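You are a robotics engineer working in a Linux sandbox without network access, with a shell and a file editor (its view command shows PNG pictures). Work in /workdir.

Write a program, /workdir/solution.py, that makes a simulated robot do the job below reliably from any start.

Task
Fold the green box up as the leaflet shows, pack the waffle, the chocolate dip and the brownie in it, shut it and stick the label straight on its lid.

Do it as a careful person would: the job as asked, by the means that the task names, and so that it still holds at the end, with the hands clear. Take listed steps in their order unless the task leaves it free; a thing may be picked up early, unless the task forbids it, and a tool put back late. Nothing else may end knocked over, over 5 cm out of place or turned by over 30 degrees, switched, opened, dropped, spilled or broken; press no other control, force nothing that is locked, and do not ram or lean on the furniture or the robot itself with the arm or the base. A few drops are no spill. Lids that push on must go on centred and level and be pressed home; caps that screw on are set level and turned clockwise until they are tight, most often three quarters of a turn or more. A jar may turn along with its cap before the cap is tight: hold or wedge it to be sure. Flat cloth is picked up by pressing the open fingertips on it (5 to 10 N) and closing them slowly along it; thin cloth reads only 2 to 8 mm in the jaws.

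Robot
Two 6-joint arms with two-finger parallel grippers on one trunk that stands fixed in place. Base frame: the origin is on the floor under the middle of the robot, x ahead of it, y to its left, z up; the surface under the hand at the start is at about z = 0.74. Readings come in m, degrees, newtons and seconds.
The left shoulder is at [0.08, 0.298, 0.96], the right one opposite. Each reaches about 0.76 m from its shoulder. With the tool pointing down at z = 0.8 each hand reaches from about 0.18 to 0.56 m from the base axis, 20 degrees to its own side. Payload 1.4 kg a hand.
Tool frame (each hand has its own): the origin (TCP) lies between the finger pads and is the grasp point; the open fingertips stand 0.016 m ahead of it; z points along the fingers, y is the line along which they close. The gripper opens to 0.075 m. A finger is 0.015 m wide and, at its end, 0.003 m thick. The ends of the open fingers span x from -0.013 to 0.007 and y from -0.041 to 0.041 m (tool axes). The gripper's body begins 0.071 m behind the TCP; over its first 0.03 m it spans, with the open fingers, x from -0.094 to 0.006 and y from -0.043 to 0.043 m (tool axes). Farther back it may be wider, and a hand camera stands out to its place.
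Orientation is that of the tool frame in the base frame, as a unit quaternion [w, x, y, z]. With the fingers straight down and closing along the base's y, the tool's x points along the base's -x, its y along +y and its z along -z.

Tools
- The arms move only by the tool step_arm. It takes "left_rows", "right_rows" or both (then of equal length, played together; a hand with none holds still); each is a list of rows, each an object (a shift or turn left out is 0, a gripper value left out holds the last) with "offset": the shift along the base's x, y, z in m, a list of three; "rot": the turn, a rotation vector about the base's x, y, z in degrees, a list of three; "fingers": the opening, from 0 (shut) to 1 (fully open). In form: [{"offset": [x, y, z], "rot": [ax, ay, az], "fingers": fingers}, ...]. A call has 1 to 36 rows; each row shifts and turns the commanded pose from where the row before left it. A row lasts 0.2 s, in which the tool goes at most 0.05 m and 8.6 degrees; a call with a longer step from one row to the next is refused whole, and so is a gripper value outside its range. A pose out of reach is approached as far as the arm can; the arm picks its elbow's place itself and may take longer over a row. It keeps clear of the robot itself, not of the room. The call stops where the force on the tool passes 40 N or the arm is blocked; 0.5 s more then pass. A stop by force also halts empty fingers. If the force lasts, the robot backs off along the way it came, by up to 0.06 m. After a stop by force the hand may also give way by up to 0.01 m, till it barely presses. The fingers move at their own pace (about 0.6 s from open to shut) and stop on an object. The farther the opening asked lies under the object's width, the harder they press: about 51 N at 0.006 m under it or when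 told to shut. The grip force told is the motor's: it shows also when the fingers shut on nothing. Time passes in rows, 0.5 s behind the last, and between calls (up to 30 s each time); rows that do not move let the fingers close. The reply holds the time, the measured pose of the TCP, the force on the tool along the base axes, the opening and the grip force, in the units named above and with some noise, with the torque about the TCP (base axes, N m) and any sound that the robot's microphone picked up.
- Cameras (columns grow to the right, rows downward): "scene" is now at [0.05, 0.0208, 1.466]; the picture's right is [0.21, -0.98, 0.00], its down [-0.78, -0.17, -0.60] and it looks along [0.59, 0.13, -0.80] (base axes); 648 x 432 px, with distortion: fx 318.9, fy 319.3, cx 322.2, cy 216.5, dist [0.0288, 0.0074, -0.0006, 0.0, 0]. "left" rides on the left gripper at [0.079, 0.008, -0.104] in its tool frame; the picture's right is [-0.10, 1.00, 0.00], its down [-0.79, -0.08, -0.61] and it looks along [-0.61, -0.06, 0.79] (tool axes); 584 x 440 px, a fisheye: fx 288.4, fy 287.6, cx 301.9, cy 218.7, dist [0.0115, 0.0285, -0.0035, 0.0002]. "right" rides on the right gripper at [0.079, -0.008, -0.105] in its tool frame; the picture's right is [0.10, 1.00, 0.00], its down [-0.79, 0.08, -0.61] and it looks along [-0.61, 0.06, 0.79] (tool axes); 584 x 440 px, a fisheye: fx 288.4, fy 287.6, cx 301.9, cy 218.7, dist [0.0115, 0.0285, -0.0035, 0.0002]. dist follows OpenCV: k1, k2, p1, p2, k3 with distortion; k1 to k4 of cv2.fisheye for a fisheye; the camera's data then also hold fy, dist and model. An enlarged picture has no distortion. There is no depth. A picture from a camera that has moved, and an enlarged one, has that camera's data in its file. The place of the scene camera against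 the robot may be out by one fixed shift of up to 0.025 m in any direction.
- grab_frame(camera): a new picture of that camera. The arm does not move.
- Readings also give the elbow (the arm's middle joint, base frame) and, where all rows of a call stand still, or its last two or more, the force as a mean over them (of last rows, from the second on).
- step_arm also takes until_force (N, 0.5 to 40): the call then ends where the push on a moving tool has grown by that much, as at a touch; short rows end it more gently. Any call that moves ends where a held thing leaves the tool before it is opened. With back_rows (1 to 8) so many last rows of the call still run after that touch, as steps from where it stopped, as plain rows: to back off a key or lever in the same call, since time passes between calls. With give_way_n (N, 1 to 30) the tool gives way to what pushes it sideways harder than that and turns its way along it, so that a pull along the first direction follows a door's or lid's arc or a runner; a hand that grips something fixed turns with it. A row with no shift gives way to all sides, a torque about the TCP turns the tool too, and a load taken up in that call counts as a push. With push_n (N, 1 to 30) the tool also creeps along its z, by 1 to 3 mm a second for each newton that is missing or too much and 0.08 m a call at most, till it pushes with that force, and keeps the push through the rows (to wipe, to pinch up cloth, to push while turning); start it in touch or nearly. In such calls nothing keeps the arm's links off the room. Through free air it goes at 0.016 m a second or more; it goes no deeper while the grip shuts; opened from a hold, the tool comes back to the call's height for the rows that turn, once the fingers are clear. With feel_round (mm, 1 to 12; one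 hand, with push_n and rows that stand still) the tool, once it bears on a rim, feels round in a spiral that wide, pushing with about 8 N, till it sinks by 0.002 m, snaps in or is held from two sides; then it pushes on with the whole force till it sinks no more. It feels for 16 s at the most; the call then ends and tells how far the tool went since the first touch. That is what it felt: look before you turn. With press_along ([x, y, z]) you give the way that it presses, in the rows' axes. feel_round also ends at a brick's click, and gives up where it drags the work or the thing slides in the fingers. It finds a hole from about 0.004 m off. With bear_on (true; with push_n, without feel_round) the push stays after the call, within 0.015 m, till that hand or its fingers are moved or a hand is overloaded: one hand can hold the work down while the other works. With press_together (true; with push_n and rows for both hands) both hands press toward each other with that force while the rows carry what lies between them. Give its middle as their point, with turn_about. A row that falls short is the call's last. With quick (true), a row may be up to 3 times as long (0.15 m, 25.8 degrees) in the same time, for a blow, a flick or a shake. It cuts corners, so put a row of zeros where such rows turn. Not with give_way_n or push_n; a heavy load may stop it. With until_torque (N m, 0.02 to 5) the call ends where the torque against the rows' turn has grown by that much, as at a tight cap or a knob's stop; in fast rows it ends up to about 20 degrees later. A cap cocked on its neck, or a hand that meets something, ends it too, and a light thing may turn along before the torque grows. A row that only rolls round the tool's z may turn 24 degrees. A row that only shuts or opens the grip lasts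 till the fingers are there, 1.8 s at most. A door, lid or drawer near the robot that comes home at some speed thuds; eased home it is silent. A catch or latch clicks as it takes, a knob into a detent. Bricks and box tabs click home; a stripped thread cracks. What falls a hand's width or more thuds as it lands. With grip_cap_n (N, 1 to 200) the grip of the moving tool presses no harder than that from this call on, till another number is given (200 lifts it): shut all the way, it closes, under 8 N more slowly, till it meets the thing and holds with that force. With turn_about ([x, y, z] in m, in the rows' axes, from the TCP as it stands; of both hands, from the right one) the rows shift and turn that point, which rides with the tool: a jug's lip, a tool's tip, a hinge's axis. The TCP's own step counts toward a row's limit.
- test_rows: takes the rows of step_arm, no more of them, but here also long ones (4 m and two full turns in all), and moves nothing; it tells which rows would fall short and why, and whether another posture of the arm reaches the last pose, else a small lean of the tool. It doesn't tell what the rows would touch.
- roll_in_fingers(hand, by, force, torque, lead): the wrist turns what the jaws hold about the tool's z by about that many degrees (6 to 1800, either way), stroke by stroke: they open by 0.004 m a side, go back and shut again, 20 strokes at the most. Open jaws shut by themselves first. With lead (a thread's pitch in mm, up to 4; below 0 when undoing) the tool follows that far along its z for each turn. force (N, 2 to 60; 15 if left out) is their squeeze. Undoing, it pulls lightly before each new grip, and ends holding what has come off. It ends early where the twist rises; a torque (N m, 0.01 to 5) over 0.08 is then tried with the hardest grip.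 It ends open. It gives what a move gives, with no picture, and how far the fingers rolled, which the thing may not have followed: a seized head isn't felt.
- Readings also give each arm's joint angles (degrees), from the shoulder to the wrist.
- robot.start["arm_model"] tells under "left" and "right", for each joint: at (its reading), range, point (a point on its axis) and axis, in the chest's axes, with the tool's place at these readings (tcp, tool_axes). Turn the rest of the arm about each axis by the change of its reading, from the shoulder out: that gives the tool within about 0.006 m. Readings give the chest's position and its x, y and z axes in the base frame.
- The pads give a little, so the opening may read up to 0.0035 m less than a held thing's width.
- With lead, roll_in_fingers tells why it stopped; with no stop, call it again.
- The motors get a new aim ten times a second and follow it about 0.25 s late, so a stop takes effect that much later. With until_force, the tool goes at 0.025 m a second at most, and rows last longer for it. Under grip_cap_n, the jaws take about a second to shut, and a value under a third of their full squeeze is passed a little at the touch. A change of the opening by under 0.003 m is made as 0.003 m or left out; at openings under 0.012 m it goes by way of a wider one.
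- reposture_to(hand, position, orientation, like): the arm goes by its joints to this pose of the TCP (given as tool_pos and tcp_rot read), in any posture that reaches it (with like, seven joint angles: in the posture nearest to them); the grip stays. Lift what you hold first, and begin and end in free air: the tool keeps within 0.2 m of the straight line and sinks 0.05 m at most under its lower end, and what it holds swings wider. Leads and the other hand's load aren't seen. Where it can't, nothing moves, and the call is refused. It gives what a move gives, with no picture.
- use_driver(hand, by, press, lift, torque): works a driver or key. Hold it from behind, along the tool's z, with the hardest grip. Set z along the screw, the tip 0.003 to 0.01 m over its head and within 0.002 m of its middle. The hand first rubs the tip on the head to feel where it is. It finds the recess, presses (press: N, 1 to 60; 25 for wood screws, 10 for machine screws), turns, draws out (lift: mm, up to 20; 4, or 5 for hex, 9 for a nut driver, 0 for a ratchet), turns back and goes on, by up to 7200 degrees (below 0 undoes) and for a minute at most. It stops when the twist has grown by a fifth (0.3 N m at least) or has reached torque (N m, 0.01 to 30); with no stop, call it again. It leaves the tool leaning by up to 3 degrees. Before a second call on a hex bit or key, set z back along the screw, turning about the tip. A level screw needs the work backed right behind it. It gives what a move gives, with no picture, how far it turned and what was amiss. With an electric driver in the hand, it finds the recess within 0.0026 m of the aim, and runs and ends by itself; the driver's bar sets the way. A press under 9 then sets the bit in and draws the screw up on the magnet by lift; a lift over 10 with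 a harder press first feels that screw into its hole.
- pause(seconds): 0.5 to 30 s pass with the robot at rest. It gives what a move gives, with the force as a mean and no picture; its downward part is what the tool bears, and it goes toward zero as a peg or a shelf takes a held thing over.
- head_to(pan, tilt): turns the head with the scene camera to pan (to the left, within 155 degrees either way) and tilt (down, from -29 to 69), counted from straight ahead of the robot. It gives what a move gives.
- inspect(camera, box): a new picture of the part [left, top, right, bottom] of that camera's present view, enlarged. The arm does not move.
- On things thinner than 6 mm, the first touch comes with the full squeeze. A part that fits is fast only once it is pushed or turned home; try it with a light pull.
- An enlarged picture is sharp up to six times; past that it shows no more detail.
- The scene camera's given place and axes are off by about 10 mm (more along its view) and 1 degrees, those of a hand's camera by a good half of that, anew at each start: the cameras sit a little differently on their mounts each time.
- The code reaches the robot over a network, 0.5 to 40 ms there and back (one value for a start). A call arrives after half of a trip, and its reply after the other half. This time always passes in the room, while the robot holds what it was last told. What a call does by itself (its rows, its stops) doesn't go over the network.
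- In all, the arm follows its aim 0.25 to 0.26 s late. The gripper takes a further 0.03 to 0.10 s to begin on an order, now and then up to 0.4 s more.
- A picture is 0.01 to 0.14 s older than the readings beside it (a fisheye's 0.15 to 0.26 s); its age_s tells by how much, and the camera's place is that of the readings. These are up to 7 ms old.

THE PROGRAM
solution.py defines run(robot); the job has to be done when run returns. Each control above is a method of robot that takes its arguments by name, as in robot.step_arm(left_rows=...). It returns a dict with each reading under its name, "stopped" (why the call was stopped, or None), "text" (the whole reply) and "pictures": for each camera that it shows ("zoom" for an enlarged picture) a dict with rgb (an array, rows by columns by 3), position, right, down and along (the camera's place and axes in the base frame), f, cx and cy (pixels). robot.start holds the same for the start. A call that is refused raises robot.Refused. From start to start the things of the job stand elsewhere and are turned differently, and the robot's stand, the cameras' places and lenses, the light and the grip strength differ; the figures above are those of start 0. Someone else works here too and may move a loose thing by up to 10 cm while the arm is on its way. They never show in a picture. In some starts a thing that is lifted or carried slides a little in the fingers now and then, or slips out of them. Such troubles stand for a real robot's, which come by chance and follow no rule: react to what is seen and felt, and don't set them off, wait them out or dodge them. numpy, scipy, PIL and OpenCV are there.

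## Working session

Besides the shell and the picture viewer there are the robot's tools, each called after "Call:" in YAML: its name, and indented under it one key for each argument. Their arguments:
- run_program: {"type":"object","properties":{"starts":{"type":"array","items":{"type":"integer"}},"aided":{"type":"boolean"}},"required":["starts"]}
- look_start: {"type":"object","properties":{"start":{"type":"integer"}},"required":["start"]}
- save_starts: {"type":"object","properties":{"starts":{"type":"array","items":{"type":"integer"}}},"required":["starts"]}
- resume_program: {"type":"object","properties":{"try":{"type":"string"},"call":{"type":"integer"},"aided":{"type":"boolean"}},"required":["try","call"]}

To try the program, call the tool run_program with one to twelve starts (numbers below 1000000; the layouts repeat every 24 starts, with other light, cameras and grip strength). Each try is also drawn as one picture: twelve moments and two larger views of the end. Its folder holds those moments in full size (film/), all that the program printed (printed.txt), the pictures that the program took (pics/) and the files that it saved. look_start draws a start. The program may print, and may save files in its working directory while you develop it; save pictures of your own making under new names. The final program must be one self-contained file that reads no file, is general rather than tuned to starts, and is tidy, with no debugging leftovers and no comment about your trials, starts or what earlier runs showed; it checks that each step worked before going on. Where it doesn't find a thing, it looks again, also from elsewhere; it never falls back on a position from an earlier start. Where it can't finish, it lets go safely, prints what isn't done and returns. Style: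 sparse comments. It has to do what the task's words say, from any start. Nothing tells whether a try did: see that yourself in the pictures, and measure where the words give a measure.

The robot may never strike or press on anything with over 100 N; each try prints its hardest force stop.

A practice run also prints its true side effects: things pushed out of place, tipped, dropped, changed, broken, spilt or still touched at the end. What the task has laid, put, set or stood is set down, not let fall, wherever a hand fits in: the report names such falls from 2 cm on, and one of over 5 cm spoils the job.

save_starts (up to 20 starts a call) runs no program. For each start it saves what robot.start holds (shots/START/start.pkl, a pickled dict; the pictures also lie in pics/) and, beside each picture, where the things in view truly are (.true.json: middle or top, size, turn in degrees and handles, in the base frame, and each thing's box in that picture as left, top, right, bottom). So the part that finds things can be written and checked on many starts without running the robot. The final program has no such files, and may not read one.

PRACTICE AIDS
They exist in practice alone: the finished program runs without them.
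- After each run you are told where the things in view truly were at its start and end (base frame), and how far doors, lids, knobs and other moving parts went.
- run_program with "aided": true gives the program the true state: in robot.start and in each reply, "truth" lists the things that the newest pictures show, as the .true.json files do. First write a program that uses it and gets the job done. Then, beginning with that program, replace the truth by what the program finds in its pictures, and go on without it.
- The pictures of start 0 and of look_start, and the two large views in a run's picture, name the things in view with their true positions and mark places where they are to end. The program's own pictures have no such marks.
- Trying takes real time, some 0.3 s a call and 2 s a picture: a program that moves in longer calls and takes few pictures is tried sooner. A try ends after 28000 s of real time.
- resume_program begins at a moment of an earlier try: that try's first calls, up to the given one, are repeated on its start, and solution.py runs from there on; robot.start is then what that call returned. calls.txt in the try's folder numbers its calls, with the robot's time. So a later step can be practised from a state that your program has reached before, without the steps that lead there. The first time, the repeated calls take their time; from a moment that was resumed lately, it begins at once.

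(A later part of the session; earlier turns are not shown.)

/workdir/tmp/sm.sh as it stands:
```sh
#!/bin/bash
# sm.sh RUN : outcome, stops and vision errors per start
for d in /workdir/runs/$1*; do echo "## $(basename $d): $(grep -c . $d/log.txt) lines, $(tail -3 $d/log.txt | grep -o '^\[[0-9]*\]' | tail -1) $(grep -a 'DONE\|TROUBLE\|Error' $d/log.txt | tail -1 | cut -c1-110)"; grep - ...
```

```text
truly, at the start (base frame, m): green box middle [0.455, -0.081, 0.741], turned -119.0 degrees; waffle middle [0.627, 0.272, 0.749], turned 133.0 degrees; green box inside top [0.458, -0.083, 0.743], turned -119.0 degrees; chocolate dip middle [0.495, 0.284, 0.748], turned 61.0 degrees; brownie middle [0.396, 0.412, 0.748], turned 42.0 degrees; label middle [0.522, -0.446, 0.815], turned -98.0 degrees; green box right front ear middle [0.311, -0.147, 0.741], turned to -0.0 degrees (shut 90.0, open 0.0); green box front wall middle [0.372, -0.035, 0.741], turned to 0.0 degrees (shut 90.0, open 0.0); green box right outer wall middle [0.389, -0.201, 0.741], turned to 0.0 degrees (shut 90.0, open 0.0); green box right wall top middle [0.37, -0.234, 0.741], turned to 0.0 degrees (shut 90.0, open 0.0); green box right inner wall middle [0.353, -0.266, 0.741], turned to 0.0 degrees (shut 90.0, open 0.0); green box left front ear middle [0.434, 0.076, 0.741], turned to -0.0 degrees (shut 90.0, open 0.0); green box right back ear middle [0.476, -0.238, 0.741], turned to 0.0 degrees (shut 90.0, open 0.0); green box back wall middle [0.539, -0.127, 0.741], turned to -0.0 degrees (shut 90.0, open 0.0); green box left outer wall middle [0.521, 0.039, 0.741], turned to 0.0 degrees (shut 90.0, open 0.0); green box left wall top middle [0.539, 0.072, 0.741], turned to 0.0 degrees (shut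 90.0, open 0.0)
truly, at the end (base frame, m): green box middle [0.441, 0.029, 0.741], turned -91.0 degrees; waffle middle [0.474, 0.037, 0.752], turned 91.0 degrees; green box inside top [0.445, 0.029, 0.743], turned -91.0 degrees; chocolate dip middle [0.425, -0.013, 0.753], turned 66.0 degrees; brownie middle [0.424, 0.063, 0.751], turned 92.0 degrees; label middle [0.522, -0.446, 0.815], turned -98.0 degrees; green box left wall top middle [0.442, 0.128, 0.81], turned to 81.8 degrees (shut 90.0, open 0.0); green box left inner wall middle [0.442, 0.126, 0.777], turned to 98.5 degrees (shut 90.0, open 0.0); green box left outer wall middle [0.442, 0.132, 0.776], turned to 90.3 degrees (shut 90.0, open 0.0); green box left back ear middle [0.476, 0.128, 0.774], turned to 89.9 degrees (shut 90.0, open 0.0); green box front wall middle [0.379, 0.03, 0.775], turned to 89.5 degrees (shut 90.0, open 0.0); green box left lid wing middle [0.505, 0.146, 0.87], turned to -1.4 degrees (shut 90.0, open 0.0); green box back wall middle [0.503, 0.028, 0.776], turned to 89.7 degrees (shut 90.0, open 0.0); green box lid middle [0.503, 0.028, 0.869], turned to -0.1 degrees (shut 90.0, open 0.0); green box right inner wall middle [0.44, -0.067, 0.777], turned to 93.5 degrees (shut 90.0, open 0.0); green box right wall top middle [0.44, -0.071, 0.81], turned to 85.8 degrees (shut 90.0, open 0.0)
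truly, parts that move: green box right front ear turns from 90 (shut) to 0 (open) degrees: -0 at the start, -78.9 to 172 on the way, 89.5 at the end; green box front wall turns from 90 (shut) to 0 (open) degrees: 0 at the start, 0 to 162 on the way, 89.5 at the end; green box right outer wall turns from 90 (shut) to 0 (open) degrees: 0 at the start, 0 to 90.9 on the way, 89.6 at the end; green box right wall top turns from 90 (shut) to 0 (open) degrees: 0 at the start, 0 to 87.4 on the way, 85.8 at the end; green box right inner wall turns from 90 (shut) to 0 (open) degrees: 0 at the start, 0 to 130.4 on the way, 93.5 at the end; green box left front ear turns from 90 (shut) to 0 (open) degrees: -0 at the start, -78.9 to 172 on the way, 89.9 at the end; green box right back ear turns from 90 (shut) to 0 (open) degrees: 0 at the start, 0 to 172 on the way, 89.5 at the end; green box back wall turns from 90 (shut) to 0 (open) degrees: -0 at the start, -0 to 92.2 on the way, 89.7 at the end

start 68: the program ran to its end; ended at 1100 s after 663 calls; force stops 1, the hardest at 40 N; side effects: box brownie broken; waffle box right side is still touched; waffle box right inner is still touched; picture: runs/085_start68/film.png
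truly, at the start (base frame, m): green box middle [0.415, 0.036, 0.741], turned -92.0 degrees; waffle middle [0.603, 0.291, 0.749], turned -44.0 degrees; green box inside top [0.419, 0.036, 0.743], turned -92.0 degrees; chocolate dip middle [0.418, 0.469, 0.748], turned -27.0 degrees; brownie middle [0.407, 0.344, 0.748], turned 55.0 degrees; label middle [0.425, -0.359, 0.815], turned -114.0 degrees; green box right front ear middle [0.316, -0.088, 0.741], turned to -0.0 degrees (shut 90.0, open 0.0); green box front wall middle [0.319, 0.04, 0.741], turned to 0.0 degrees (shut 90.0, open 0.0); green box right outer wall middle [0.409, -0.101, 0.741], turned to 0.0 degrees (shut 90.0, open 0.0); green box right wall top middle [0.408, -0.139, 0.741], turned to 0.0 degrees (shut 90.0, open 0.0); green box left front ear middle [0.325, 0.167, 0.741], turned to -0.0 degrees (shut 90.0, open 0.0); green box right inner wall middle [0.407, -0.175, 0.741], turned to 0.0 degrees (shut 90.0, open 0.0); green box left inner wall middle [0.423, 0.248, 0.741], turned to 0.0 degrees (shut 90.0, open 0.0); green box left wall top middle [0.421, 0.211, 0.741], turned to 0.0 degrees (shut 90.0, open 0.0); green box left outer wall middle [0.42, 0.174, 0.741], turned to 0.0 degrees (shut 90.0, open 0.0); green box right back ear middle [0.504, -0.095, 0.741], turned to 0.0 degrees (shut 90.0, open 0.0)
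truly, at the end (base frame, m): green box middle [0.439, 0.028, 0.741], turned -88.0 degrees; waffle middle [0.47, 0.036, 0.752], turned -88.0 degrees; green box inside top [0.443, 0.028, 0.743], turned -88.0 degrees; chocolate dip middle [0.418, -0.016, 0.751], turned -45.0 degrees; brownie middle [0.422, 0.06, 0.751], turned 92.0 degrees; label middle [0.425, -0.359, 0.815], turned -114.0 degrees; green box right front ear middle [0.408, -0.073, 0.774], turned to 89.6 degrees (shut 90.0, open 0.0); green box right wall top middle [0.442, -0.073, 0.81], turned to 87.0 degrees (shut 90.0, open 0.0); green box right inner wall middle [0.442, -0.069, 0.776], turned to 93.4 degrees (shut 90.0, open 0.0); green box right outer wall middle [0.442, -0.076, 0.776], turned to 89.6 degrees (shut 90.0, open 0.0); green box right lid wing middle [0.478, -0.066, 0.87], turned to 85.0 degrees (shut 90.0, open 0.0); green box front wall middle [0.377, 0.026, 0.775], turned to 89.5 degrees (shut 90.0, open 0.0); green box back wall middle [0.5, 0.029, 0.776], turned to 90.0 degrees (shut 90.0, open 0.0); green box lid middle [0.501, 0.029, 0.869], turned to -0.3 degrees (shut 90.0, open 0.0); green box left inner wall middle [0.436, 0.124, 0.777], turned to 97.2 degrees (shut 90.0, open 0.0); green box left wall top middle [0.436, 0.128, 0.81], turned to 82.2 degrees (shut 90.0, open 0.0)
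truly, parts that move: green box right front ear turns from 90 (shut) to 0 (open) degrees: -0 at the start, -78.9 to 172 on the way, 89.6 at the end; green box front wall turns from 90 (shut) to 0 (open) degrees: 0 at the start, 0 to 162 on the way, 89.5 at the end; green box right outer wall turns from 90 (shut) to 0 (open) degrees: 0 at the start, 0 to 90.8 on the way, 89.6 at the end; green box right wall top turns from 90 (shut) to 0 (open) degrees: 0 at the start, -0.1 to 89.2 on the way, 87 at the end; green box left front ear turns from 90 (shut) to 0 (open) degrees: -0 at the start, -78.9 to 172 on the way, 89.6 at the end; green box right inner wall turns from 90 (shut) to 0 (open) degrees: 0 at the start, 0 to 128.9 on the way, 93.4 at the end; green box left inner wall turns from 90 (shut) to 0 (open) degrees: 0 at the start, 0 to 108.2 on the way, 97.2 at the end; green box left wall top turns from 90 (shut) to 0 (open) degrees: 0 at the start, -0.2 to 99.2 on the way, 82.2 at the end

start 69: the program ran to its end; ended at 811 s after 468 calls; force stops 0; side effects: none; picture: runs/085_start69/film.png
truly, at the start (base frame, m): green box middle [0.441, -0.03, 0.741], turned -90.0 degrees; waffle middle [0.589, 0.225, 0.749], turned 52.0 degrees; green box inside top [0.445, -0.03, 0.743], turned -90.0 degrees; chocolate dip middle [0.644, 0.346, 0.748], turned 47.0 degrees; brownie middle [0.511, 0.361, 0.748], turned 21.0 degrees; label middle [0.632, -0.367, 0.815], turned -75.0 degrees; green box right front ear middle [0.347, -0.157, 0.741], turned to -0.0 degrees (shut 90.0, open 0.0); green box front wall middle [0.346, -0.03, 0.741], turned to 0.0 degrees (shut 90.0, open 0.0); green box right outer wall middle [0.441,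 -0.167, 0.741], turned to 0.0 degrees (shut 90.0, open 0.0); green box right wall top middle [0.441, -0.205, 0.741], turned to 0.0 degrees (shut 90.0, open 0.0); green box right inner wall middle [0.441, -0.241, 0.741], turned to 0.0 degrees (shut 90.0, open 0.0); green box left front ear middle [0.347, 0.098, 0.741], turned to -0.0 degrees (shut 90.0, open 0.0); green box right back ear middle [0.536, -0.157, 0.741], turned to 0.0 degrees (shut 90.0, open 0.0); green box back wall middle [0.537, -0.03, 0.741], turned to -0.0 degrees (shut 90.0, open 0.0); green box left outer wall middle [0.441, 0.108, 0.741], turned to 0.0 degrees (shut 90.0, open 0.0); green box left wall top middle [0.441, 0.145, 0.741], turned to 0.0 degrees (shut 90.0, open 0.0)
truly, at the end (base frame, m): green box middle [0.484, 0.023, 0.741], turned -66.0 degrees; waffle middle [0.502, 0.048, 0.752], turned -67.0 degrees; green box inside top [0.488, 0.024, 0.743], turned -66.0 degrees; chocolate dip middle [0.644, 0.346, 0.748], turned 47.0 degrees; brownie middle [0.511, 0.361, 0.748], turned 21.0 degrees; label middle [0.632, -0.367, 0.815], turned -75.0 degrees; green box left lid wing middle [0.496, 0.156, 0.87], turned to -1.5 degrees (shut 90.0, open 0.0); green box left wall top middle [0.444, 0.114, 0.81], turned to 84.7 degrees (shut 90.0, open 0.0)
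truly, parts that move: green box right front ear turns from 90 (shut) to 0 (open) degrees: -0 at the start, -78.9 to 172 on the way, 89.5 at the end; green box front wall turns from 90 (shut) to 0 (open) degrees: 0 at the start, 0 to 162 on the way, 89.3 at the end; green box right outer wall turns from 90 (shut) to 0 (open) degrees: 0 at the start, 0 to 90.5 on the way, 89.6 at the end; green box right wall top turns from 90 (shut) to 0 (open) degrees: 0 at the start, 0 to 98.8 on the way, 87.4 at the end; green box right inner wall turns from 90 (shut) to 0 (open) degrees: 0 at the start, 0 to 109.3 on the way, 92 at the end; green box left front ear turns from 90 (shut) to 0 (open) degrees: -0 at the start, -78.9 to 172 on the way, 89.5 at the end; green box right back ear turns from 90 (shut) to 0 (open) degrees: 0 at the start, 0 to 172 on the way, 89.5 at the end; green box back wall turns from 90 (shut) to 0 (open) degrees: -0 at the start, -0 to 92.2 on the way, 89.2 at the end

start 70: the program ran to its end; ended at 919 s after 564 calls; force stops 1, the hardest at 40 N; side effects: box brownie broken; waffle box left back ear is still touched; waffle box right side is still touched; waffle box right inner is still touched; waffle box lid is still touched; picture: runs/085_start70/film.png
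truly, at the start (base frame, m): green box middle [0.455, -0.012, 0.741], turned -149.0 degrees; waffle middle [0.585, 0.254, 0.749], turned 130.0 degrees; green box inside top [0.457, -0.016, 0.743], turned -149.0 degrees; chocolate dip middle [0.43, 0.383, 0.748], turned -61.0 degrees; brownie middle [0.332, 0.295, 0.748], turned -67.0 degrees; label middle [0.341, -0.365, 0.815], turned -90.0 degrees; label feeder middle [0.379, -0.365, 0.777], turned -90.0 degrees; green box front wall middle [0.406, 0.07, 0.741], turned to 0.0 degrees (shut 90.0, open 0.0); green box left front ear middle [0.516, 0.134, 0.741], turned to -0.0 degrees (shut 90.0, open 0.0); green box right front ear middle [0.297, 0.003, 0.741], turned to -0.0 degrees (shut 90.0, open 0.0); green box right lid wing middle [0.452, -0.236, 0.741], turned to 0.0 degrees (shut 90.0, open 0.0); green box left outer wall middle [0.573, 0.058, 0.741], turned to 0.0 degrees (shut 90.0, open 0.0); green box right outer wall middle [0.337, -0.083, 0.741], turned to 0.0 degrees (shut 90.0, open 0.0); green box left wall top middle [0.605, 0.077, 0.741], turned to 0.0 degrees (shut 90.0, open 0.0); green box right wall top middle [0.305, -0.102, 0.741], turned to 0.0 degrees (shut 90.0, open 0.0); green box right back ear middle [0.394, -0.158, 0.741], turned to 0.0 degrees (shut 90.0, open 0.0)
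truly, at the end (base frame, m): green box middle [0.376, 0.063, 0.741], turned -110.0 degrees; waffle middle [0.594, 0.326, 0.749], turned 139.0 degrees; green box inside top [0.38, 0.062, 0.743], turned -110.0 degrees; chocolate dip middle [0.43, 0.383, 0.748], turned -61.0 degrees; brownie middle [0.316, 0.283, 0.748], turned -66.0 degrees; label middle [0.341, -0.365, 0.815], turned -90.0 degrees; green box right outer wall middle [0.34, -0.034, 0.776], turned to 88.4 degrees (shut 90.0, open 0.0); green box right inner wall middle [0.347, -0.015, 0.781], turned to 75.9 degrees (shut 90.0, open 0.0); green box left back ear middle [0.444, 0.131, 0.777], turned to 117.2 degrees (shut 90.0, open 0.0); green box right back ear middle [0.377, -0.044, 0.777], turned to 89.2 degrees (shut 90.0, open 0.0); green box right wall top middle [0.341, -0.032, 0.81], turned to 79.6 degrees (shut 90.0, open 0.0); green box right front ear middle [0.307, -0.018, 0.776], turned to 89.3 degrees (shut 90.0, open 0.0); green box left front ear middle [0.376, 0.169, 0.776], turned to 91.3 degrees (shut 90.0, open 0.0); green box left outer wall middle [0.422, 0.187, 0.76], turned to 32.1 degrees (shut 90.0, open 0.0); green box back wall middle [0.437, 0.041, 0.775], turned to 83.8 degrees (shut 90.0, open 0.0); green box left wall top middle [0.433, 0.216, 0.78], turned to 20.5 degrees (shut 90.0, open 0.0)
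truly, parts that move: green box front wall turns from 90 (shut) to 0 (open) degrees: 0 at the start, 0 to 161.8 on the way, 85.6 at the end; green box left front ear turns from 90 (shut) to 0 (open) degrees: -0 at the start, -78.9 to 172 on the way, 91.3 at the end; green box right front ear turns from 90 (shut) to 0 (open) degrees: -0 at the start, -78.9 to 172 on the way, 89.3 at the end; green box right lid wing turns from 90 (shut) to 0 (open) degrees: 0 at the start, -8 to 1.1 on the way, -1.5 at the end; green box left outer wall turns from 90 (shut) to 0 (open) degrees: 0 at the start, -0.1 to 71 on the way, 32.1 at the end; green box right outer wall turns from 90 (shut) to 0 (open) degrees: 0 at the start, 0 to 91.4 on the way, 88.4 at the end; green box left wall top turns from 90 (shut) to 0 (open) degrees: 0 at the start, 0 to 44.4 on the way, 20.5 at the end; green box right wall top turns from 90 (shut) to 0 (open) degrees: 0 at the start, -0.3 to 96.7 on the way, 79.6 at the end

start 71: the program ran to its end; ended at 1408 s after 870 calls; force stops 0; side effects: box waffle broken; picture: runs/085_start71/film.png
truly, at the start (base frame, m): green box middle [0.541, -0.011, 0.741], turned 115.0 degrees; waffle middle [0.723, 0.314, 0.749], turned 55.0 degrees; green box inside top [0.537, -0.013, 0.743], turned 115.0 degrees; chocolate dip middle [0.428, 0.489, 0.748], turned 120.0 degrees; brownie middle [0.464, 0.333, 0.748], turned 28.0 degrees; label middle [0.384, -0.311, 0.815], turned -74.0 degrees; label feeder middle [0.421, -0.3, 0.777], turned -74.0 degrees; green box left lid wing middle [0.417, -0.197, 0.741], turned to 0.0 degrees (shut 90.0, open 0.0); green box tuck flap middle [0.287, -0.128, 0.741], turned to -0.0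 degrees (shut 90.0, open 0.0); green box left back ear middle [0.509, -0.167, 0.741], turned to 0.0 degrees (shut 90.0, open 0.0); green box lid middle [0.369, -0.09, 0.741], turned to -0.0 degrees (shut 90.0, open 0.0)
truly, at the end (base frame, m): brownie middle [0.434, 0.06, 0.751], turned -89.0 degrees; label middle [0.459, 0.001, 0.809], turned -91.0 degrees; label feeder middle [0.421, -0.3, 0.777], turned -74.0 degrees; green box left wall top middle [0.451, 0.125, 0.81], turned to 80.4 degrees (shut 90.0, open 0.0)
truly, parts that move: green box left lid wing turns from 90 (shut) to 0 (open) degrees: 0 at the start, 0 to 166.6 on the way, 89.5 at the end; green box tuck flap turns from 90 (shut) to 0 (open) degrees: -0 at the start, -0 to 120.9 on the way, 88.5 at the end; green box left back ear turns from 90 (shut) to 0 (open) degrees: 0 at the start, 0 to 172 on the way, 89.6 at the end; green box lid turns from 90 (shut) to 0 (open) degrees: -0 at the start, -2.7 to 91.1 on the way, 91.1 at the end; green box right inner wall turns from 90 (shut) to 0 (open) degrees: 0 at the start, 0 to 111 on the way, 91.4 at the end; green box back wall turns from 90 (shut) to 0 (open) degrees: -0 at the start, -0 to 92.2 on the way, 91.1 at the end; green box right lid wing turns from 90 (shut) to 0 (open) degrees: 0 at the start, -0.9 to 161.3 on the way, 89.1 at the end; green box right back ear turns from 90 (shut) to 0 (open) degrees: 0 at the start, 0 to 172 on the way, 89.6 at the end

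start 72: the program ran to its end; ended at 1114 s after 653 calls; force stops 0; side effects: box waffle broken; waffle box right side is still touched; waffle box right inner is still touched; picture: runs/085_start72/film.png
truly, at the start (base frame, m): green box middle [0.432, 0.085, 0.741], turned -76.0 degrees; waffle middle [0.457, 0.403, 0.749], turned 129.0 degrees; green box inside top [0.435, 0.086, 0.743], turned -76.0 degrees; chocolate dip middle [0.32, 0.573, 0.748], turned -28.0 degrees; brownie middle [0.336, 0.398, 0.748], turned 170.0 degrees; label middle [0.402, -0.283, 0.815], turned -84.0 degrees; label feeder middle [0.439, -0.279, 0.777], turned -84.0 degrees; green box left inner wall middle [0.379, 0.29, 0.741], turned to 0.0 degrees (shut 90.0, open 0.0); green box left wall top middle [0.388, 0.255, 0.741], turned to 0.0 degrees (shut 90.0, open 0.0); green box left front ear middle [0.309, 0.185, 0.741], turned to -0.0 degrees (shut 90.0, open 0.0); green box left outer wall middle [0.397, 0.219, 0.741], turned to 0.0 degrees (shut 90.0, open 0.0); green box left back ear middle [0.491, 0.233, 0.741], turned to 0.0 degrees (shut 90.0, open 0.0); green box right inner wall middle [0.485, -0.119, 0.741], turned to 0.0 degrees (shut 90.0, open 0.0); green box right front ear middle [0.372, -0.062, 0.741], turned to -0.0 degrees (shut 90.0, open 0.0); green box right wall top middle [0.475, -0.084, 0.741], turned to 0.0 degrees (shut 90.0, open 0.0); green box front wall middle [0.339, 0.062, 0.741], turned to 0.0 degrees (shut 90.0, open 0.0)
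truly, at the end (base frame, m): green box middle [0.454, 0.016, 0.741], turned -87.0 degrees; waffle middle [0.487, 0.023, 0.752], turned -88.0 degrees; green box inside top [0.458, 0.016, 0.743], turned -87.0 degrees; chocolate dip middle [0.43, -0.029, 0.751], turned -75.0 degrees; brownie middle [0.436, 0.05, 0.751], turned 92.0 degrees; label middle [0.402, -0.283, 0.815], turned -84.0 degrees; green box right front ear middle [0.425, -0.085, 0.774], turned to 89.6 degrees (shut 90.0, open 0.0); green box right wall top middle [0.459, -0.084, 0.81], turned to 86.1 degrees (shut 90.0, open 0.0); green box right outer wall middle [0.459, -0.087, 0.776], turned to 89.7 degrees (shut 90.0, open 0.0); green box right lid wing middle [0.492, -0.076, 0.869], turned to 86.8 degrees (shut 90.0, open 0.0); green box front wall middle [0.393, 0.013, 0.775], turned to 89.6 degrees (shut 90.0, open 0.0); green box back wall middle [0.516, 0.019, 0.776], turned to 90.6 degrees (shut 90.0, open 0.0); green box lid middle [0.513, 0.019, 0.869], turned to 1.5 degrees (shut 90.0, open 0.0); label feeder middle [0.439, -0.279, 0.777], turned -84.0 degrees; green box left inner wall middle [0.45, 0.112, 0.777], turned to 97.5 degrees (shut 90.0, open 0.0); green box left wall top middle [0.45, 0.116, 0.81], turned to 81.8 degrees (shut 90.0, open 0.0)
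truly, parts that move: green box left inner wall turns from 90 (shut) to 0 (open) degrees: 0 at the start, 0 to 111.1 on the way, 97.5 at the end; green box left wall top turns from 90 (shut) to 0 (open) degrees: 0 at the start, -0.1 to 98.5 on the way, 81.8 at the end; green box left front ear turns from 90 (shut) to 0 (open) degrees: -0 at the start, -78.9 to 172 on the way, 89.6 at the end; green box left outer wall turns from 90 (shut) to 0 (open) degrees: 0 at the start, -0.8 to 90.5 on the way, 89.6 at the end; green box left back ear turns from 90 (shut) to 0 (open) degrees: 0 at the start, 0 to 172 on the way, 89.6 at the end; green box right inner wall turns from 90 (shut) to 0 (open) degrees: 0 at the start, 0 to 111.8 on the way, 94.3 at the end; green box right front ear turns from 90 (shut) to 0 (open) degrees: -0 at the start, -78.9 to 172 on the way, 89.6 at the end; green box right wall top turns from 90 (shut) to 0 (open) degrees: 0 at the start, -0.1 to 88.4 on the way, 86.1 at the end

start 73: the program ran to its end; ended at 703 s after 390 calls; force stops 0; side effects: waffle box left back ear is still touched; waffle box lid is still touched; picture: runs/085_start73/film.png
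truly, at the start (base frame, m): green box middle [0.412, 0.06, 0.741], turned -147.0 degrees; waffle middle [0.518, 0.432, 0.749], turned 133.0 degrees; green box inside top [0.414, 0.056, 0.743], turned -147.0 degrees; chocolate dip middle [0.34, 0.303, 0.748], turned 6.0 degrees; brownie middle [0.26, 0.512, 0.748], turned -56.0 degrees; label middle [0.467, -0.302, 0.815], turned -122.0 degrees; label feeder middle [0.499, -0.322, 0.777], turned -122.0 degrees; green box front wall middle [0.36, 0.14, 0.741], turned to 0.0 degrees (shut 90.0, open 0.0); green box right lid wing middle [0.415, -0.164, 0.741], turned to 0.0 degrees (shut 90.0, open 0.0); green box left front ear middle [0.468, 0.208, 0.741], turned to -0.0 degrees (shut 90.0, open 0.0); green box right front ear middle [0.254, 0.07, 0.741], turned to -0.0 degrees (shut 90.0, open 0.0); green box right back ear middle [0.355, -0.088, 0.741], turned to 0.0 degrees (shut 90.0, open 0.0); green box left outer wall middle [0.528, 0.134, 0.741], turned to 0.0 degrees (shut 90.0, open 0.0); green box tuck flap middle [0.562, -0.176, 0.741], turned to -0.0 degrees (shut 90.0, open 0.0); green box right inner wall middle [0.234, -0.054, 0.741], turned to 0.0 degrees (shut 90.0, open 0.0); green box left wall top middle [0.559, 0.154, 0.741], turned to 0.0 degrees (shut 90.0, open 0.0)
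truly, at the end (base frame, m): green box middle [0.409, 0.089, 0.741], turned -112.0 degrees; waffle middle [0.518, 0.432, 0.749], turned 133.0 degrees; green box inside top [0.413, 0.088, 0.743], turned -112.0 degrees; chocolate dip middle [0.322, 0.291, 0.748], turned 8.0 degrees; brownie middle [0.302, 0.507, 0.748], turned -56.0 degrees; label middle [0.467, -0.302, 0.815], turned -122.0 degrees; green box left back ear middle [0.477, 0.152, 0.774], turned to 125.7 degrees (shut 90.0, open 0.0); green box left front ear middle [0.414, 0.195, 0.776], turned to 91.2 degrees (shut 90.0, open 0.0); green box left outer wall middle [0.459, 0.211, 0.76], turned to 33.7 degrees (shut 90.0, open 0.0); green box back wall middle [0.466, 0.066, 0.776], turned to 90.2 degrees (shut 90.0, open 0.0); green box left wall top middle [0.471, 0.239, 0.782], turned to 12.2 degrees (shut 90.0, open 0.0); green box front wall middle [0.35, 0.113, 0.775], turned to 86.4 degrees (shut 90.0, open 0.0); green box left lid wing middle [0.516, 0.172, 0.87], turned to 0.0 degrees (shut 90.0, open 0.0); green box left inner wall middle [0.476, 0.251, 0.816], turned to 25.5 degrees (shut 90.0, open 0.0); green box lid middle [0.472, 0.064, 0.869], turned to -5.9 degrees (shut 90.0, open 0.0); green box right front ear middle [0.338, 0.01, 0.776], turned to 88.8 degrees (shut 90.0, open 0.0)
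truly, parts that move: green box front wall turns from 90 (shut) to 0 (open) degrees: 0 at the start, 0 to 162.1 on the way, 86.4 at the end; green box right lid wing turns from 90 (shut) to 0 (open) degrees: 0 at the start, -5.8 to 0.8 on the way, -1.5 at the end; green box left front ear turns from 90 (shut) to 0 (open) degrees: -0 at the start, -78.9 to 172 on the way, 91.2 at the end; green box right front ear turns from 90 (shut) to 0 (open) degrees: -0 at the start, -78.9 to 172 on the way, 88.8 at the end; green box right back ear turns from 90 (shut) to 0 (open) degrees: 0 at the start, 0 to 172 on the way, 89.2 at the end; green box left outer wall turns from 90 (shut) to 0 (open) degrees: 0 at the start, -0.2 to 72.9 on the way, 33.7 at the end; green box tuck flap turns from 90 (shut) to 0 (open) degrees: -0 at the start, -0 to -0 on the way, -0 at the end; green box right inner wall turns from 90 (shut) to 0 (open) degrees: 0 at the start, 0 to 114.5 on the way, 67.9 at the end

start 74: the program ran to its end; ended at 753 s after 434 calls; force stops 0; side effects: waffle box left back ear is still touched; waffle box lid is still touched; picture: runs/085_start74/film.png
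truly, at the start (base frame, m): green box middle [0.404, -0.057, 0.741], turned -89.0 degrees; waffle middle [0.737, 0.215, 0.749], turned 39.0 degrees; green box inside top [0.408, -0.057, 0.743], turned -89.0 degrees; chocolate dip middle [0.379, 0.241, 0.748], turned -14.0 degrees; brownie middle [0.619, 0.247, 0.748], turned 58.0 degrees; label middle [0.387, -0.423, 0.815], turned -121.0 degrees; green box right front ear middle [0.312, -0.186, 0.741], turned to -0.0 degrees (shut 90.0, open 0.0); green box front wall middle [0.309, -0.058, 0.741], turned to 0.0 degrees (shut 90.0, open 0.0); green box right outer wall middle [0.406, -0.194, 0.741], turned to 0.0 degrees (shut 90.0, open 0.0); green box right wall top middle [0.407, -0.232, 0.741], turned to 0.0 degrees (shut 90.0, open 0.0); green box right inner wall middle [0.407, -0.268, 0.741], turned to 0.0 degrees (shut 90.0, open 0.0); green box left front ear middle [0.308, 0.069, 0.741], turned to -0.0 degrees (shut 90.0, open 0.0); green box right back ear middle [0.5, -0.183, 0.741], turned to 0.0 degrees (shut 90.0, open 0.0); green box back wall middle [0.5, -0.055, 0.741], turned to -0.0 degrees (shut 90.0, open 0.0); green box left outer wall middle [0.402, 0.081, 0.741], turned to 0.0 degrees (shut 90.0, open 0.0); green box left wall top middle [0.401, 0.118, 0.741], turned to 0.0 degrees (shut 90.0, open 0.0)
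truly, at the end (base frame, m): green box middle [0.389, 0.087, 0.741], turned -115.0 degrees; waffle middle [0.737, 0.215, 0.749], turned 39.0 degrees; green box inside top [0.393, 0.085, 0.743], turned -115.0 degrees; chocolate dip middle [0.4, 0.407, 0.748], turned -14.0 degrees; brownie middle [0.483, 0.465, 0.748], turned 56.0 degrees; label middle [0.387, -0.423, 0.815], turned -121.0 degrees; green box left back ear middle [0.461, 0.145, 0.775], turned to 128.6 degrees (shut 90.0, open 0.0); green box left front ear middle [0.398, 0.192, 0.776], turned to 91.5 degrees (shut 90.0, open 0.0); green box left outer wall middle [0.445, 0.207, 0.759], turned to 31.0 degrees (shut 90.0, open 0.0); green box back wall middle [0.446, 0.061, 0.776], turned to 88.0 degrees (shut 90.0, open 0.0); green box left wall top middle [0.458, 0.235, 0.78], turned to 32.0 degrees (shut 90.0, open 0.0); green box front wall middle [0.332, 0.114, 0.775], turned to 86.3 degrees (shut 90.0, open 0.0); green box left lid wing middle [0.506, 0.163, 0.869], turned to 0.0 degrees (shut 90.0, open 0.0); green box left inner wall middle [0.464, 0.248, 0.813], turned to 4.4 degrees (shut 90.0, open 0.0); green box lid middle [0.456, 0.056, 0.869], turned to -7.4 degrees (shut 90.0, open 0.0); green box right back ear middle [0.379, -0.019, 0.775], turned to 89.1 degrees (shut 90.0, open 0.0)
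truly, parts that move: green box right front ear turns from 90 (shut) to 0 (open) degrees: -0 at the start, -78.9 to 172 on the way, 87.7 at the end; green box front wall turns from 90 (shut) to 0 (open) degrees: 0 at the start, 0 to 162.1 on the way, 86.3 at the end; green box right outer wall turns from 90 (shut) to 0 (open) degrees: 0 at the start, 0 to 90.7 on the way, 62.9 at the end; green box right wall top turns from 90 (shut) to 0 (open) degrees: 0 at the start, 0 to 87.3 on the way, 49.6 at the end; green box right inner wall turns from 90 (shut) to 0 (open) degrees: 0 at the start, 0 to 110.5 on the way, 63.6 at the end; green box left front ear turns from 90 (shut) to 0 (open) degrees: -0 at the start, -78.9 to 172 on the way, 91.5 at the end; green box right back ear turns from 90 (shut) to 0 (open) degrees: 0 at the start, 0 to 172 on the way, 89.1 at the end; green box back wall turns from 90 (shut) to 0 (open) degrees: -0 at the start, -0 to 92.2 on the way, 88 at the end

start 75: the program ran to its end; ended at 711 s after 401 calls; force stops 0; side effects: waffle box left back ear is still touched; waffle box lid is still touched; picture: runs/085_start75/film.png
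truly, at the start (base frame, m): green box middle [0.322, 0.001, 0.741], turned -81.0 degrees; waffle middle [0.607, 0.261, 0.749], turned -84.0 degrees; green box inside top [0.326, 0.002, 0.743], turned -81.0 degrees; chocolate dip middle [0.375, 0.326, 0.748], turned -84.0 degrees; brownie middle [0.274, 0.312, 0.748], turned 22.0 degrees; label middle [0.316, -0.376, 0.815], turned -101.0 degrees; green box front wall middle [0.228, -0.014, 0.741], turned to 0.0 degrees (shut 90.0, open 0.0); green box right front ear middle [0.249, -0.139, 0.741], turned to -0.0 degrees (shut 90.0, open 0.0); green box right outer wall middle [0.344, -0.134, 0.741], turned to 0.0 degrees (shut 90.0, open 0.0); green box left inner wall middle [0.289, 0.21, 0.741], turned to 0.0 degrees (shut 90.0, open 0.0); green box left wall top middle [0.295, 0.174, 0.741], turned to 0.0 degrees (shut 90.0, open 0.0); green box right wall top middle [0.35, -0.171, 0.741], turned to 0.0 degrees (shut 90.0, open 0.0); green box left outer wall middle [0.301, 0.137, 0.741], turned to 0.0 degrees (shut 90.0, open 0.0); green box right inner wall middle [0.356, -0.208, 0.741], turned to 0.0 degrees (shut 90.0, open 0.0); green box left back ear middle [0.395, 0.142, 0.741], turned to 0.0 degrees (shut 90.0, open 0.0); green box back wall middle [0.417, 0.016, 0.741], turned to -0.0 degrees (shut 90.0, open 0.0)
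truly, at the end (base frame, m): green box middle [0.38, 0.089, 0.741], turned -116.0 degrees; waffle middle [0.548, 0.344, 0.749], turned -71.0 degrees; green box inside top [0.384, 0.087, 0.743], turned -116.0 degrees; chocolate dip middle [0.363, 0.348, 0.748], turned -86.0 degrees; brownie middle [0.274, 0.312, 0.748], turned 22.0 degrees; label middle [0.316, -0.376, 0.815], turned -101.0 degrees; green box left back ear middle [0.453, 0.146, 0.774], turned to 128.7 degrees (shut 90.0, open 0.0); green box left front ear middle [0.391, 0.194, 0.776], turned to 91.3 degrees (shut 90.0, open 0.0); green box left outer wall middle [0.438, 0.207, 0.76], turned to 33.6 degrees (shut 90.0, open 0.0); green box back wall middle [0.436, 0.062, 0.776], turned to 89.8 degrees (shut 90.0, open 0.0); green box left wall top middle [0.451, 0.235, 0.782], turned to 20.4 degrees (shut 90.0, open 0.0); green box front wall middle [0.323, 0.117, 0.775], turned to 85.4 degrees (shut 90.0, open 0.0); green box left lid wing middle [0.493, 0.164, 0.87], turned to 0.0 degrees (shut 90.0, open 0.0); green box lid middle [0.442, 0.059, 0.869], turned to -6.3 degrees (shut 90.0, open 0.0); green box left inner wall middle [0.459, 0.249, 0.815], turned to 10.0 degrees (shut 90.0, open 0.0); green box right back ear middle [0.368, -0.015, 0.774], turned to 92.9 degrees (shut 90.0, open 0.0)
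truly, parts that move: green box front wall turns from 90 (shut) to 0 (open) degrees: 0 at the start, 0 to 162.1 on the way, 85.4 at the end; green box right front ear turns from 90 (shut) to 0 (open) degrees: -0 at the start, -78.9 to 172 on the way, 87.2 at the end; green box right outer wall turns from 90 (shut) to 0 (open) degrees: 0 at the start, 0 to 90.9 on the way, 66.6 at the end; green box left inner wall turns from 90 (shut) to 0 (open) degrees: 0 at the start, 0 to 24.4 on the way, 10 at the end; green box left wall top turns from 90 (shut) to 0 (open) degrees: 0 at the start, -0.2 to 43.5 on the way, 20.4 at the end; green box right wall top turns from 90 (shut) to 0 (open) degrees: 0 at the start, -0.2 to 69.4 on the way, 37.7 at the end; green box left outer wall turns from 90 (shut) to 0 (open) degrees: 0 at the start, -0.5 to 72.6 on the way, 33.6 at the end; green box right inner wall turns from 90 (shut) to 0 (open) degrees: 0 at the start, 0 to 126.6 on the way, 74.6 at the end
```

```bash
cd /workdir
tmp/sm.sh 085 130 4; grep -ah "== " runs/085_start71/log.txt | tr '\n' ' '
```

```text
## 085_start64: 267 lines, [825] [824] DONE
[57] STOPPED row 3 (left hand): the held thing left the tool; the commanded pose is now the measured one
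[82] STOPPED row 3 (left hand): the force on the tool passed its limit at 40 N (the readings are from after the stop); the command
[82] trying row 3 (left hand): the force on the tool passed its limit at 40 N (the readings are from after the stop); the commande
[125] STOPPED row 6 (left hand): the force on the tool passed its limit at 40 N (the readings are from after the stop); the comman
## 085_start65: 212 lines, [763] [762] TROUBLE the box can't be made out ['    ~~~~~~~~~~^^^^^^^^^^^^^^^^^^^^^^^^^^^^^^^^^^^^^^^^^^^^^^^^^^^^^'
[63] STOPPED row 3 (left hand): the held thing left the tool; the commanded pose is now the measured one
[95] STOPPED row 3 (left hand): the held thing left the tool; the commanded pose is now the measured one
[144] STOPPED row 3 (left hand): the held thing left the tool; the commanded pose is now the measured one
[193] STOPPED row 3 (left hand): the held thing left the tool; the commanded pose is now the measured one
## 085_start66: 111 lines, [246] [245] TROUBLE the flat box can't be brought to a place for folding ['Traceback (most recent call last):', "   
[59] STOPPED row 3 (left hand): the held thing left the tool; the commanded pose is now the measured one
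## 085_start67: 204 lines, [646] [645] TROUBLE the box can't be made out ['    ~~~~~~~~~~^^^^^^^^^^^^^^^^^^^^^^^^^^^^^^^^^^^^^^^^^^^^^^^^^^^^^'
[86] STOPPED row 3 (left hand): the held thing left the tool; the commanded pose is now the measured one
[120] trying the food has slipped out or met something
[249] look  [424, 41] -91  F=82 feL=94 beL=97 oL=32 tL=34/12! iL=0/23! feR=-46  1381/21 
[262] look bearR [425, 42] -91  F=82 feL=94 beL=97 oL=31 tL=34/12! iL=0/23! feR=-46 beR=97/95  1234/104 
## 085_start68: 177 lines, [663] [662] TROUBLE the box can't be made out ['    ~~~~~~~~~~^^^^^^^^^^^^^^^^^^^^^^^^^^^^^^^^^^^^^^^^^^^^^^^^^^^^^'
[56] STOPPED row 3 (left hand): the held thing left the tool; the commanded pose is now the measured one
[132] STOPPED row 6 (right hand): the force on the tool passed its limit at 40 N (the readings are from after the stop); the comma
[133] trying row 6 (right hand): the force on the tool passed its limit at 40 N (the readings are from after the stop); the comman
[138] look front,fearL,fearR [474, 41] -98  F=61/60 feL=11/10 beL=104/95! feR=86/0!  1194/82 
## 085_start69: 153 lines, [468] [467] TROUBLE the chocolate dip is not in the box ['Traceback (most recent call last):', "    note('==',name,'
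[64] STOPPED row 3 (left hand): the held thing left the tool; the commanded pose is now the measured one
[230] look bearR [426, 33] -87  F=81 feL=94 beL=97 oL=30 tL=32/26 feR=-45 beR=106/96!  1350/65 
[239] look fearR [426, 34] -87  F=76 feL=94/91 beL=97 oL=30 tL=32/26 feR=94/91 beR=106/96!  1298/105 
[253] look outerR topR [426, 34] -87  F=76 feL=94/91 beL=97 oL=30 tL=32/26 feR=94/91 beR=107/96! tR=21  1318/92 
## 085_start70: 195 lines, [564] [563] TROUBLE the arms can't follow a path ['  File "solution.py", line 641, in send', '    ~~~~~~~~~^^^^^^^^^
[55] STOPPED row 3 (left hand): the held thing left the tool; the commanded pose is now the measured one
[59] trying the food has slipped out or met something
[82] STOPPED row 3 (left hand): the held thing left the tool; the commanded pose is now the measured one
[164] STOPPED row 3 (left hand): the held thing left the tool; the commanded pose is now the measured one
## 085_start71: 269 lines, [870] [869] DONE
[55] STOPPED row 3 (left hand): the held thing left the tool; the commanded pose is now the measured one
[176] STOPPED row 3 (left hand): the held thing left the tool; the commanded pose is now the measured one
[224] STOPPED row 3 (left hand): the held thing left the tool; the commanded pose is now the measured one
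[338] look  [422, 65] -91  F=83 feL=94 beL=97 oL=36 tL=32/14! iL=0/19! feR=-44  1396/26 
## 085_start72: 192 lines, [653] [652] TROUBLE the box can't be made out ['    ~~~~~~~~~~^^^^^^^^^^^^^^^^^^^^^^^^^^^^^^^^^^^^^^^^^^^^^^^^^^^^^'
[58] STOPPED row 3 (left hand): the held thing left the tool; the commanded pose is now the measured one
[204] look  [428, 86] -90  F=82 feL=94 beL=95 oL=36 tL=33/13! iL=0/20! feR=-46  1388/68 
[218] look bearR [428, 88] -89  F=82 feL=94 beL=95 oL=35 tL=33/12! iL=0/20! feR=-45 beR=97/97  1308/62 
[227] look fearR [428, 88] -89  F=76 feL=95 beL=95 oL=33 tL=33/12! iL=0/20! feR=86/91 beR=97  1271/117 
## 085_start73: 130 lines, [390] [389] TROUBLE the right side is not locked ['                                                    ~~~~~~~~~~~~~
[106] STOPPED row 3 (left hand): the held thing left the tool; the commanded pose is now the measured one
[225] look  [426, 49] -91  F=83 feL=92 beL=95 oL=34 tL=36/12! iL=0/26! feR=-47/-43  1388/50 
[238] look bearR [426, 50] -91  F=83 feL=92 beL=95 oL=34 tL=36/12! iL=0/26! feR=-47/-43 beR=110/96!  1245/128 
[247] look fearR [426, 50] -91  F=77 feL=92 beL=95 oL=34 tL=36/12! iL=0/26! feR=97/92 beR=111/96!  1247/134 
## 085_start74: 140 lines, [434] [433] TROUBLE the right side is not locked ['                                                    ~~~~~~~~~~~~~
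[173] STOPPED row 3 (left hand): the held thing left the tool; the commanded pose is now the measured one
[353] look  [426, 44] -90  F=87 feL=93 beL=97 oL=33 tL=35 feR=96/91 beR=98 oR=32 tR=40/12!  1267/46 
[370] look back [424, 45] -88  F=87 B=93/92 feL=94 beL=97/108! oL=34 tL=34 feR=95 beR=98 oR=32 tR=38  1320/125 
[372] look back [425, 45] -89  F=87 B=89/88 feL=94 beL=97/110! oL=34 tL=33 feR=95 beR=97 oR=32 tR=38  1403/131 
## 085_start75: 131 lines, [401] [400] TROUBLE the right side is not locked ['                                                    ~~~~~~~~~~~~~
[132] STOPPED row 3 (left hand): the held thing left the tool; the commanded pose is now the measured one
[251] look  [422, 42] -90  F=82 feL=94 beL=98 oL=32/35 tL=32/21! iL=0/10! feR=-45  1431/26 
[264] look bearR [421, 45] -89  F=82 feL=94 beL=98 oL=30/34 tL=32/20! iL=0/10! feR=-45 beR=107/97!  1272/103 
[273] look fearR [421, 45] -89  F=75 feL=95/92 beL=98 oL=31/34 tL=32/20! iL=0/10! feR=94/92 beR=107/97!  1238/131 
[0] == get_bearings cpu 1 [43] == survey cpu 6 [45] == choose_place cpu 7 [45] == arrange cpu 12 [242] == fold_left cpu 36 [332] == fold_right cpu 42 [395] == lock_sides cpu 48 [519] == turn_for_packing cpu 54 [534] == pack_food cpu 54 [693] == fold_wings cpu 67 [765] == shut_lid cpu 71 [813] == stick_label cpu 82 
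```

```bash
cd /workdir && for d in runs/085*; do echo "$(basename $d | cut -c10-): $(grep -a "gripped\|set down\|\] pushed\|\] touch\|\] pulled" $d/log.txt | sed -E 's/^\[([0-9]+)\] (gripped [a-z]|set|pushed|touch|pulled).* l tip.* F \[([^]]*)\] (g.*)/\1 \2 \4/; s/gripped /G/' | tr '\n' ';')"; done
```

```text
64: 58 Gw g3.3 w48;70 set g3.7 w48;493 Gw g1.0 w49;507 set g1.3 w49;510 pushed g0.1 w50;531 Gc g6.1 w51;551 set g5.9 w51;573 Gb g11.0 w58;598 Gb g12.4 w58;627 Gb g3.9 w56;644 set g3.5 w56;
65: 64 Gw g4.9 w48;78 set g5.2 w48;96 Gb g3.2 w39;103 set g3.6 w39;120 Gb g2.7 w40;128 set g3.0 w40;145 Gb g3.1 w39;153 set g3.7 w39;170 Gb g2.8 w40;177 set g3.0 w40;194 Gb g3.0 w39;203 set g3.7 w39;220 Gb g2.7 w40;231 set g3.1 w40;265 Gw g4.0 w48;274 set g4.4 w48;585 Gw g4.3 w48;599 set g4.5 w48;602 pushed g0.5 w49;627 Gc g3.2 w52;646 set g3.3 w52;669 Gb g4.1 w56;682 set g3.9 w56;
66: 60 Gb g3.5 w38;66 set g3.7 w38;
67: 57 Gc g7.0 w51;65 set g7.2 w51;87 Gw g0.5 w49;111 Gw g1.3 w48;496 Gw g1.5 w48;513 set g0.8 w48;516 pushed g0.6 w50;537 Gc g7.0 w51;554 set g7.0 w51;585 Gb g1.7 w57;598 set g1.3 w57;
68: 57 Gb g1.4 w39;66 set g1.1 w39;457 Gw g4.3 w48;470 set g4.5 w48;473 pushed g0.1 w49;494 Gc g7.3 w51;511 set g7.9 w51;533 Gb g10.5 w56;560 Gb g5.3 w56;583 set g3.9 w55;
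69: 65 Gw g2.5 w49;73 set g2.3 w49;405 Gw g2.7 w49;416 set g2.1 w49;419 pushed g0.1 w50;
70: 56 Gb g4.8 w37;83 Gb g0.7 w40;100 Gb g0.0 w39;116 Gb g0.7 w40;132 Gb g1.5 w38;142 set g0.5 w38;165 Gw g3.6 w48;177 set g3.4 w48;213 Gw g3.1 w48;224 set g3.3 w49;
71: 56 Gb g3.4 w39;67 set g4.6 w39;177 Gb g4.4 w39;192 set g4.5 w39;203 touch g0.1 w0;205 pulled g0.1 w0;225 Gw g1.6 w49;237 set g1.3 w49;558 Gw g0.9 w49;568 set g1.5 w49;587 Gw g1.4 w49;597 set g1.5 w49;600 pushed g0.1 w50;623 Gc g3.3 w52;645 set g3.0 w52;670 Gb g3.5 w56;687 set g3.5 w56;
72: 59 Gw g2.7 w48;72 set g1.8 w48;402 Gw g2.1 w49;418 set g1.5 w49;421 pushed g0.0 w50;445 Gc g8.0 w51;456 set g5.0 w52;482 Gb g3.2 w55;494 set g3.0 w55;
73: 55 Gc g7.2 w51;63 set g7.1 w51;107 Gb g2.6 w39;117 set g3.0 w39;
74: 60 Gb g2.4 w40;69 set g3.2 w40;88 Gc g6.8 w51;97 set g6.3 w51;137 Gc g6.0 w51;146 set g6.7 w51;174 Gb g4.5 w38;184 set g5.1 w38;
75: 55 Gc g2.0 w51;64 set g2.9 w51;117 touch g41.8 w0;119 pulled g41.9 w0;133 Gw g2.4 w49;143 set g2.9 w49;
```

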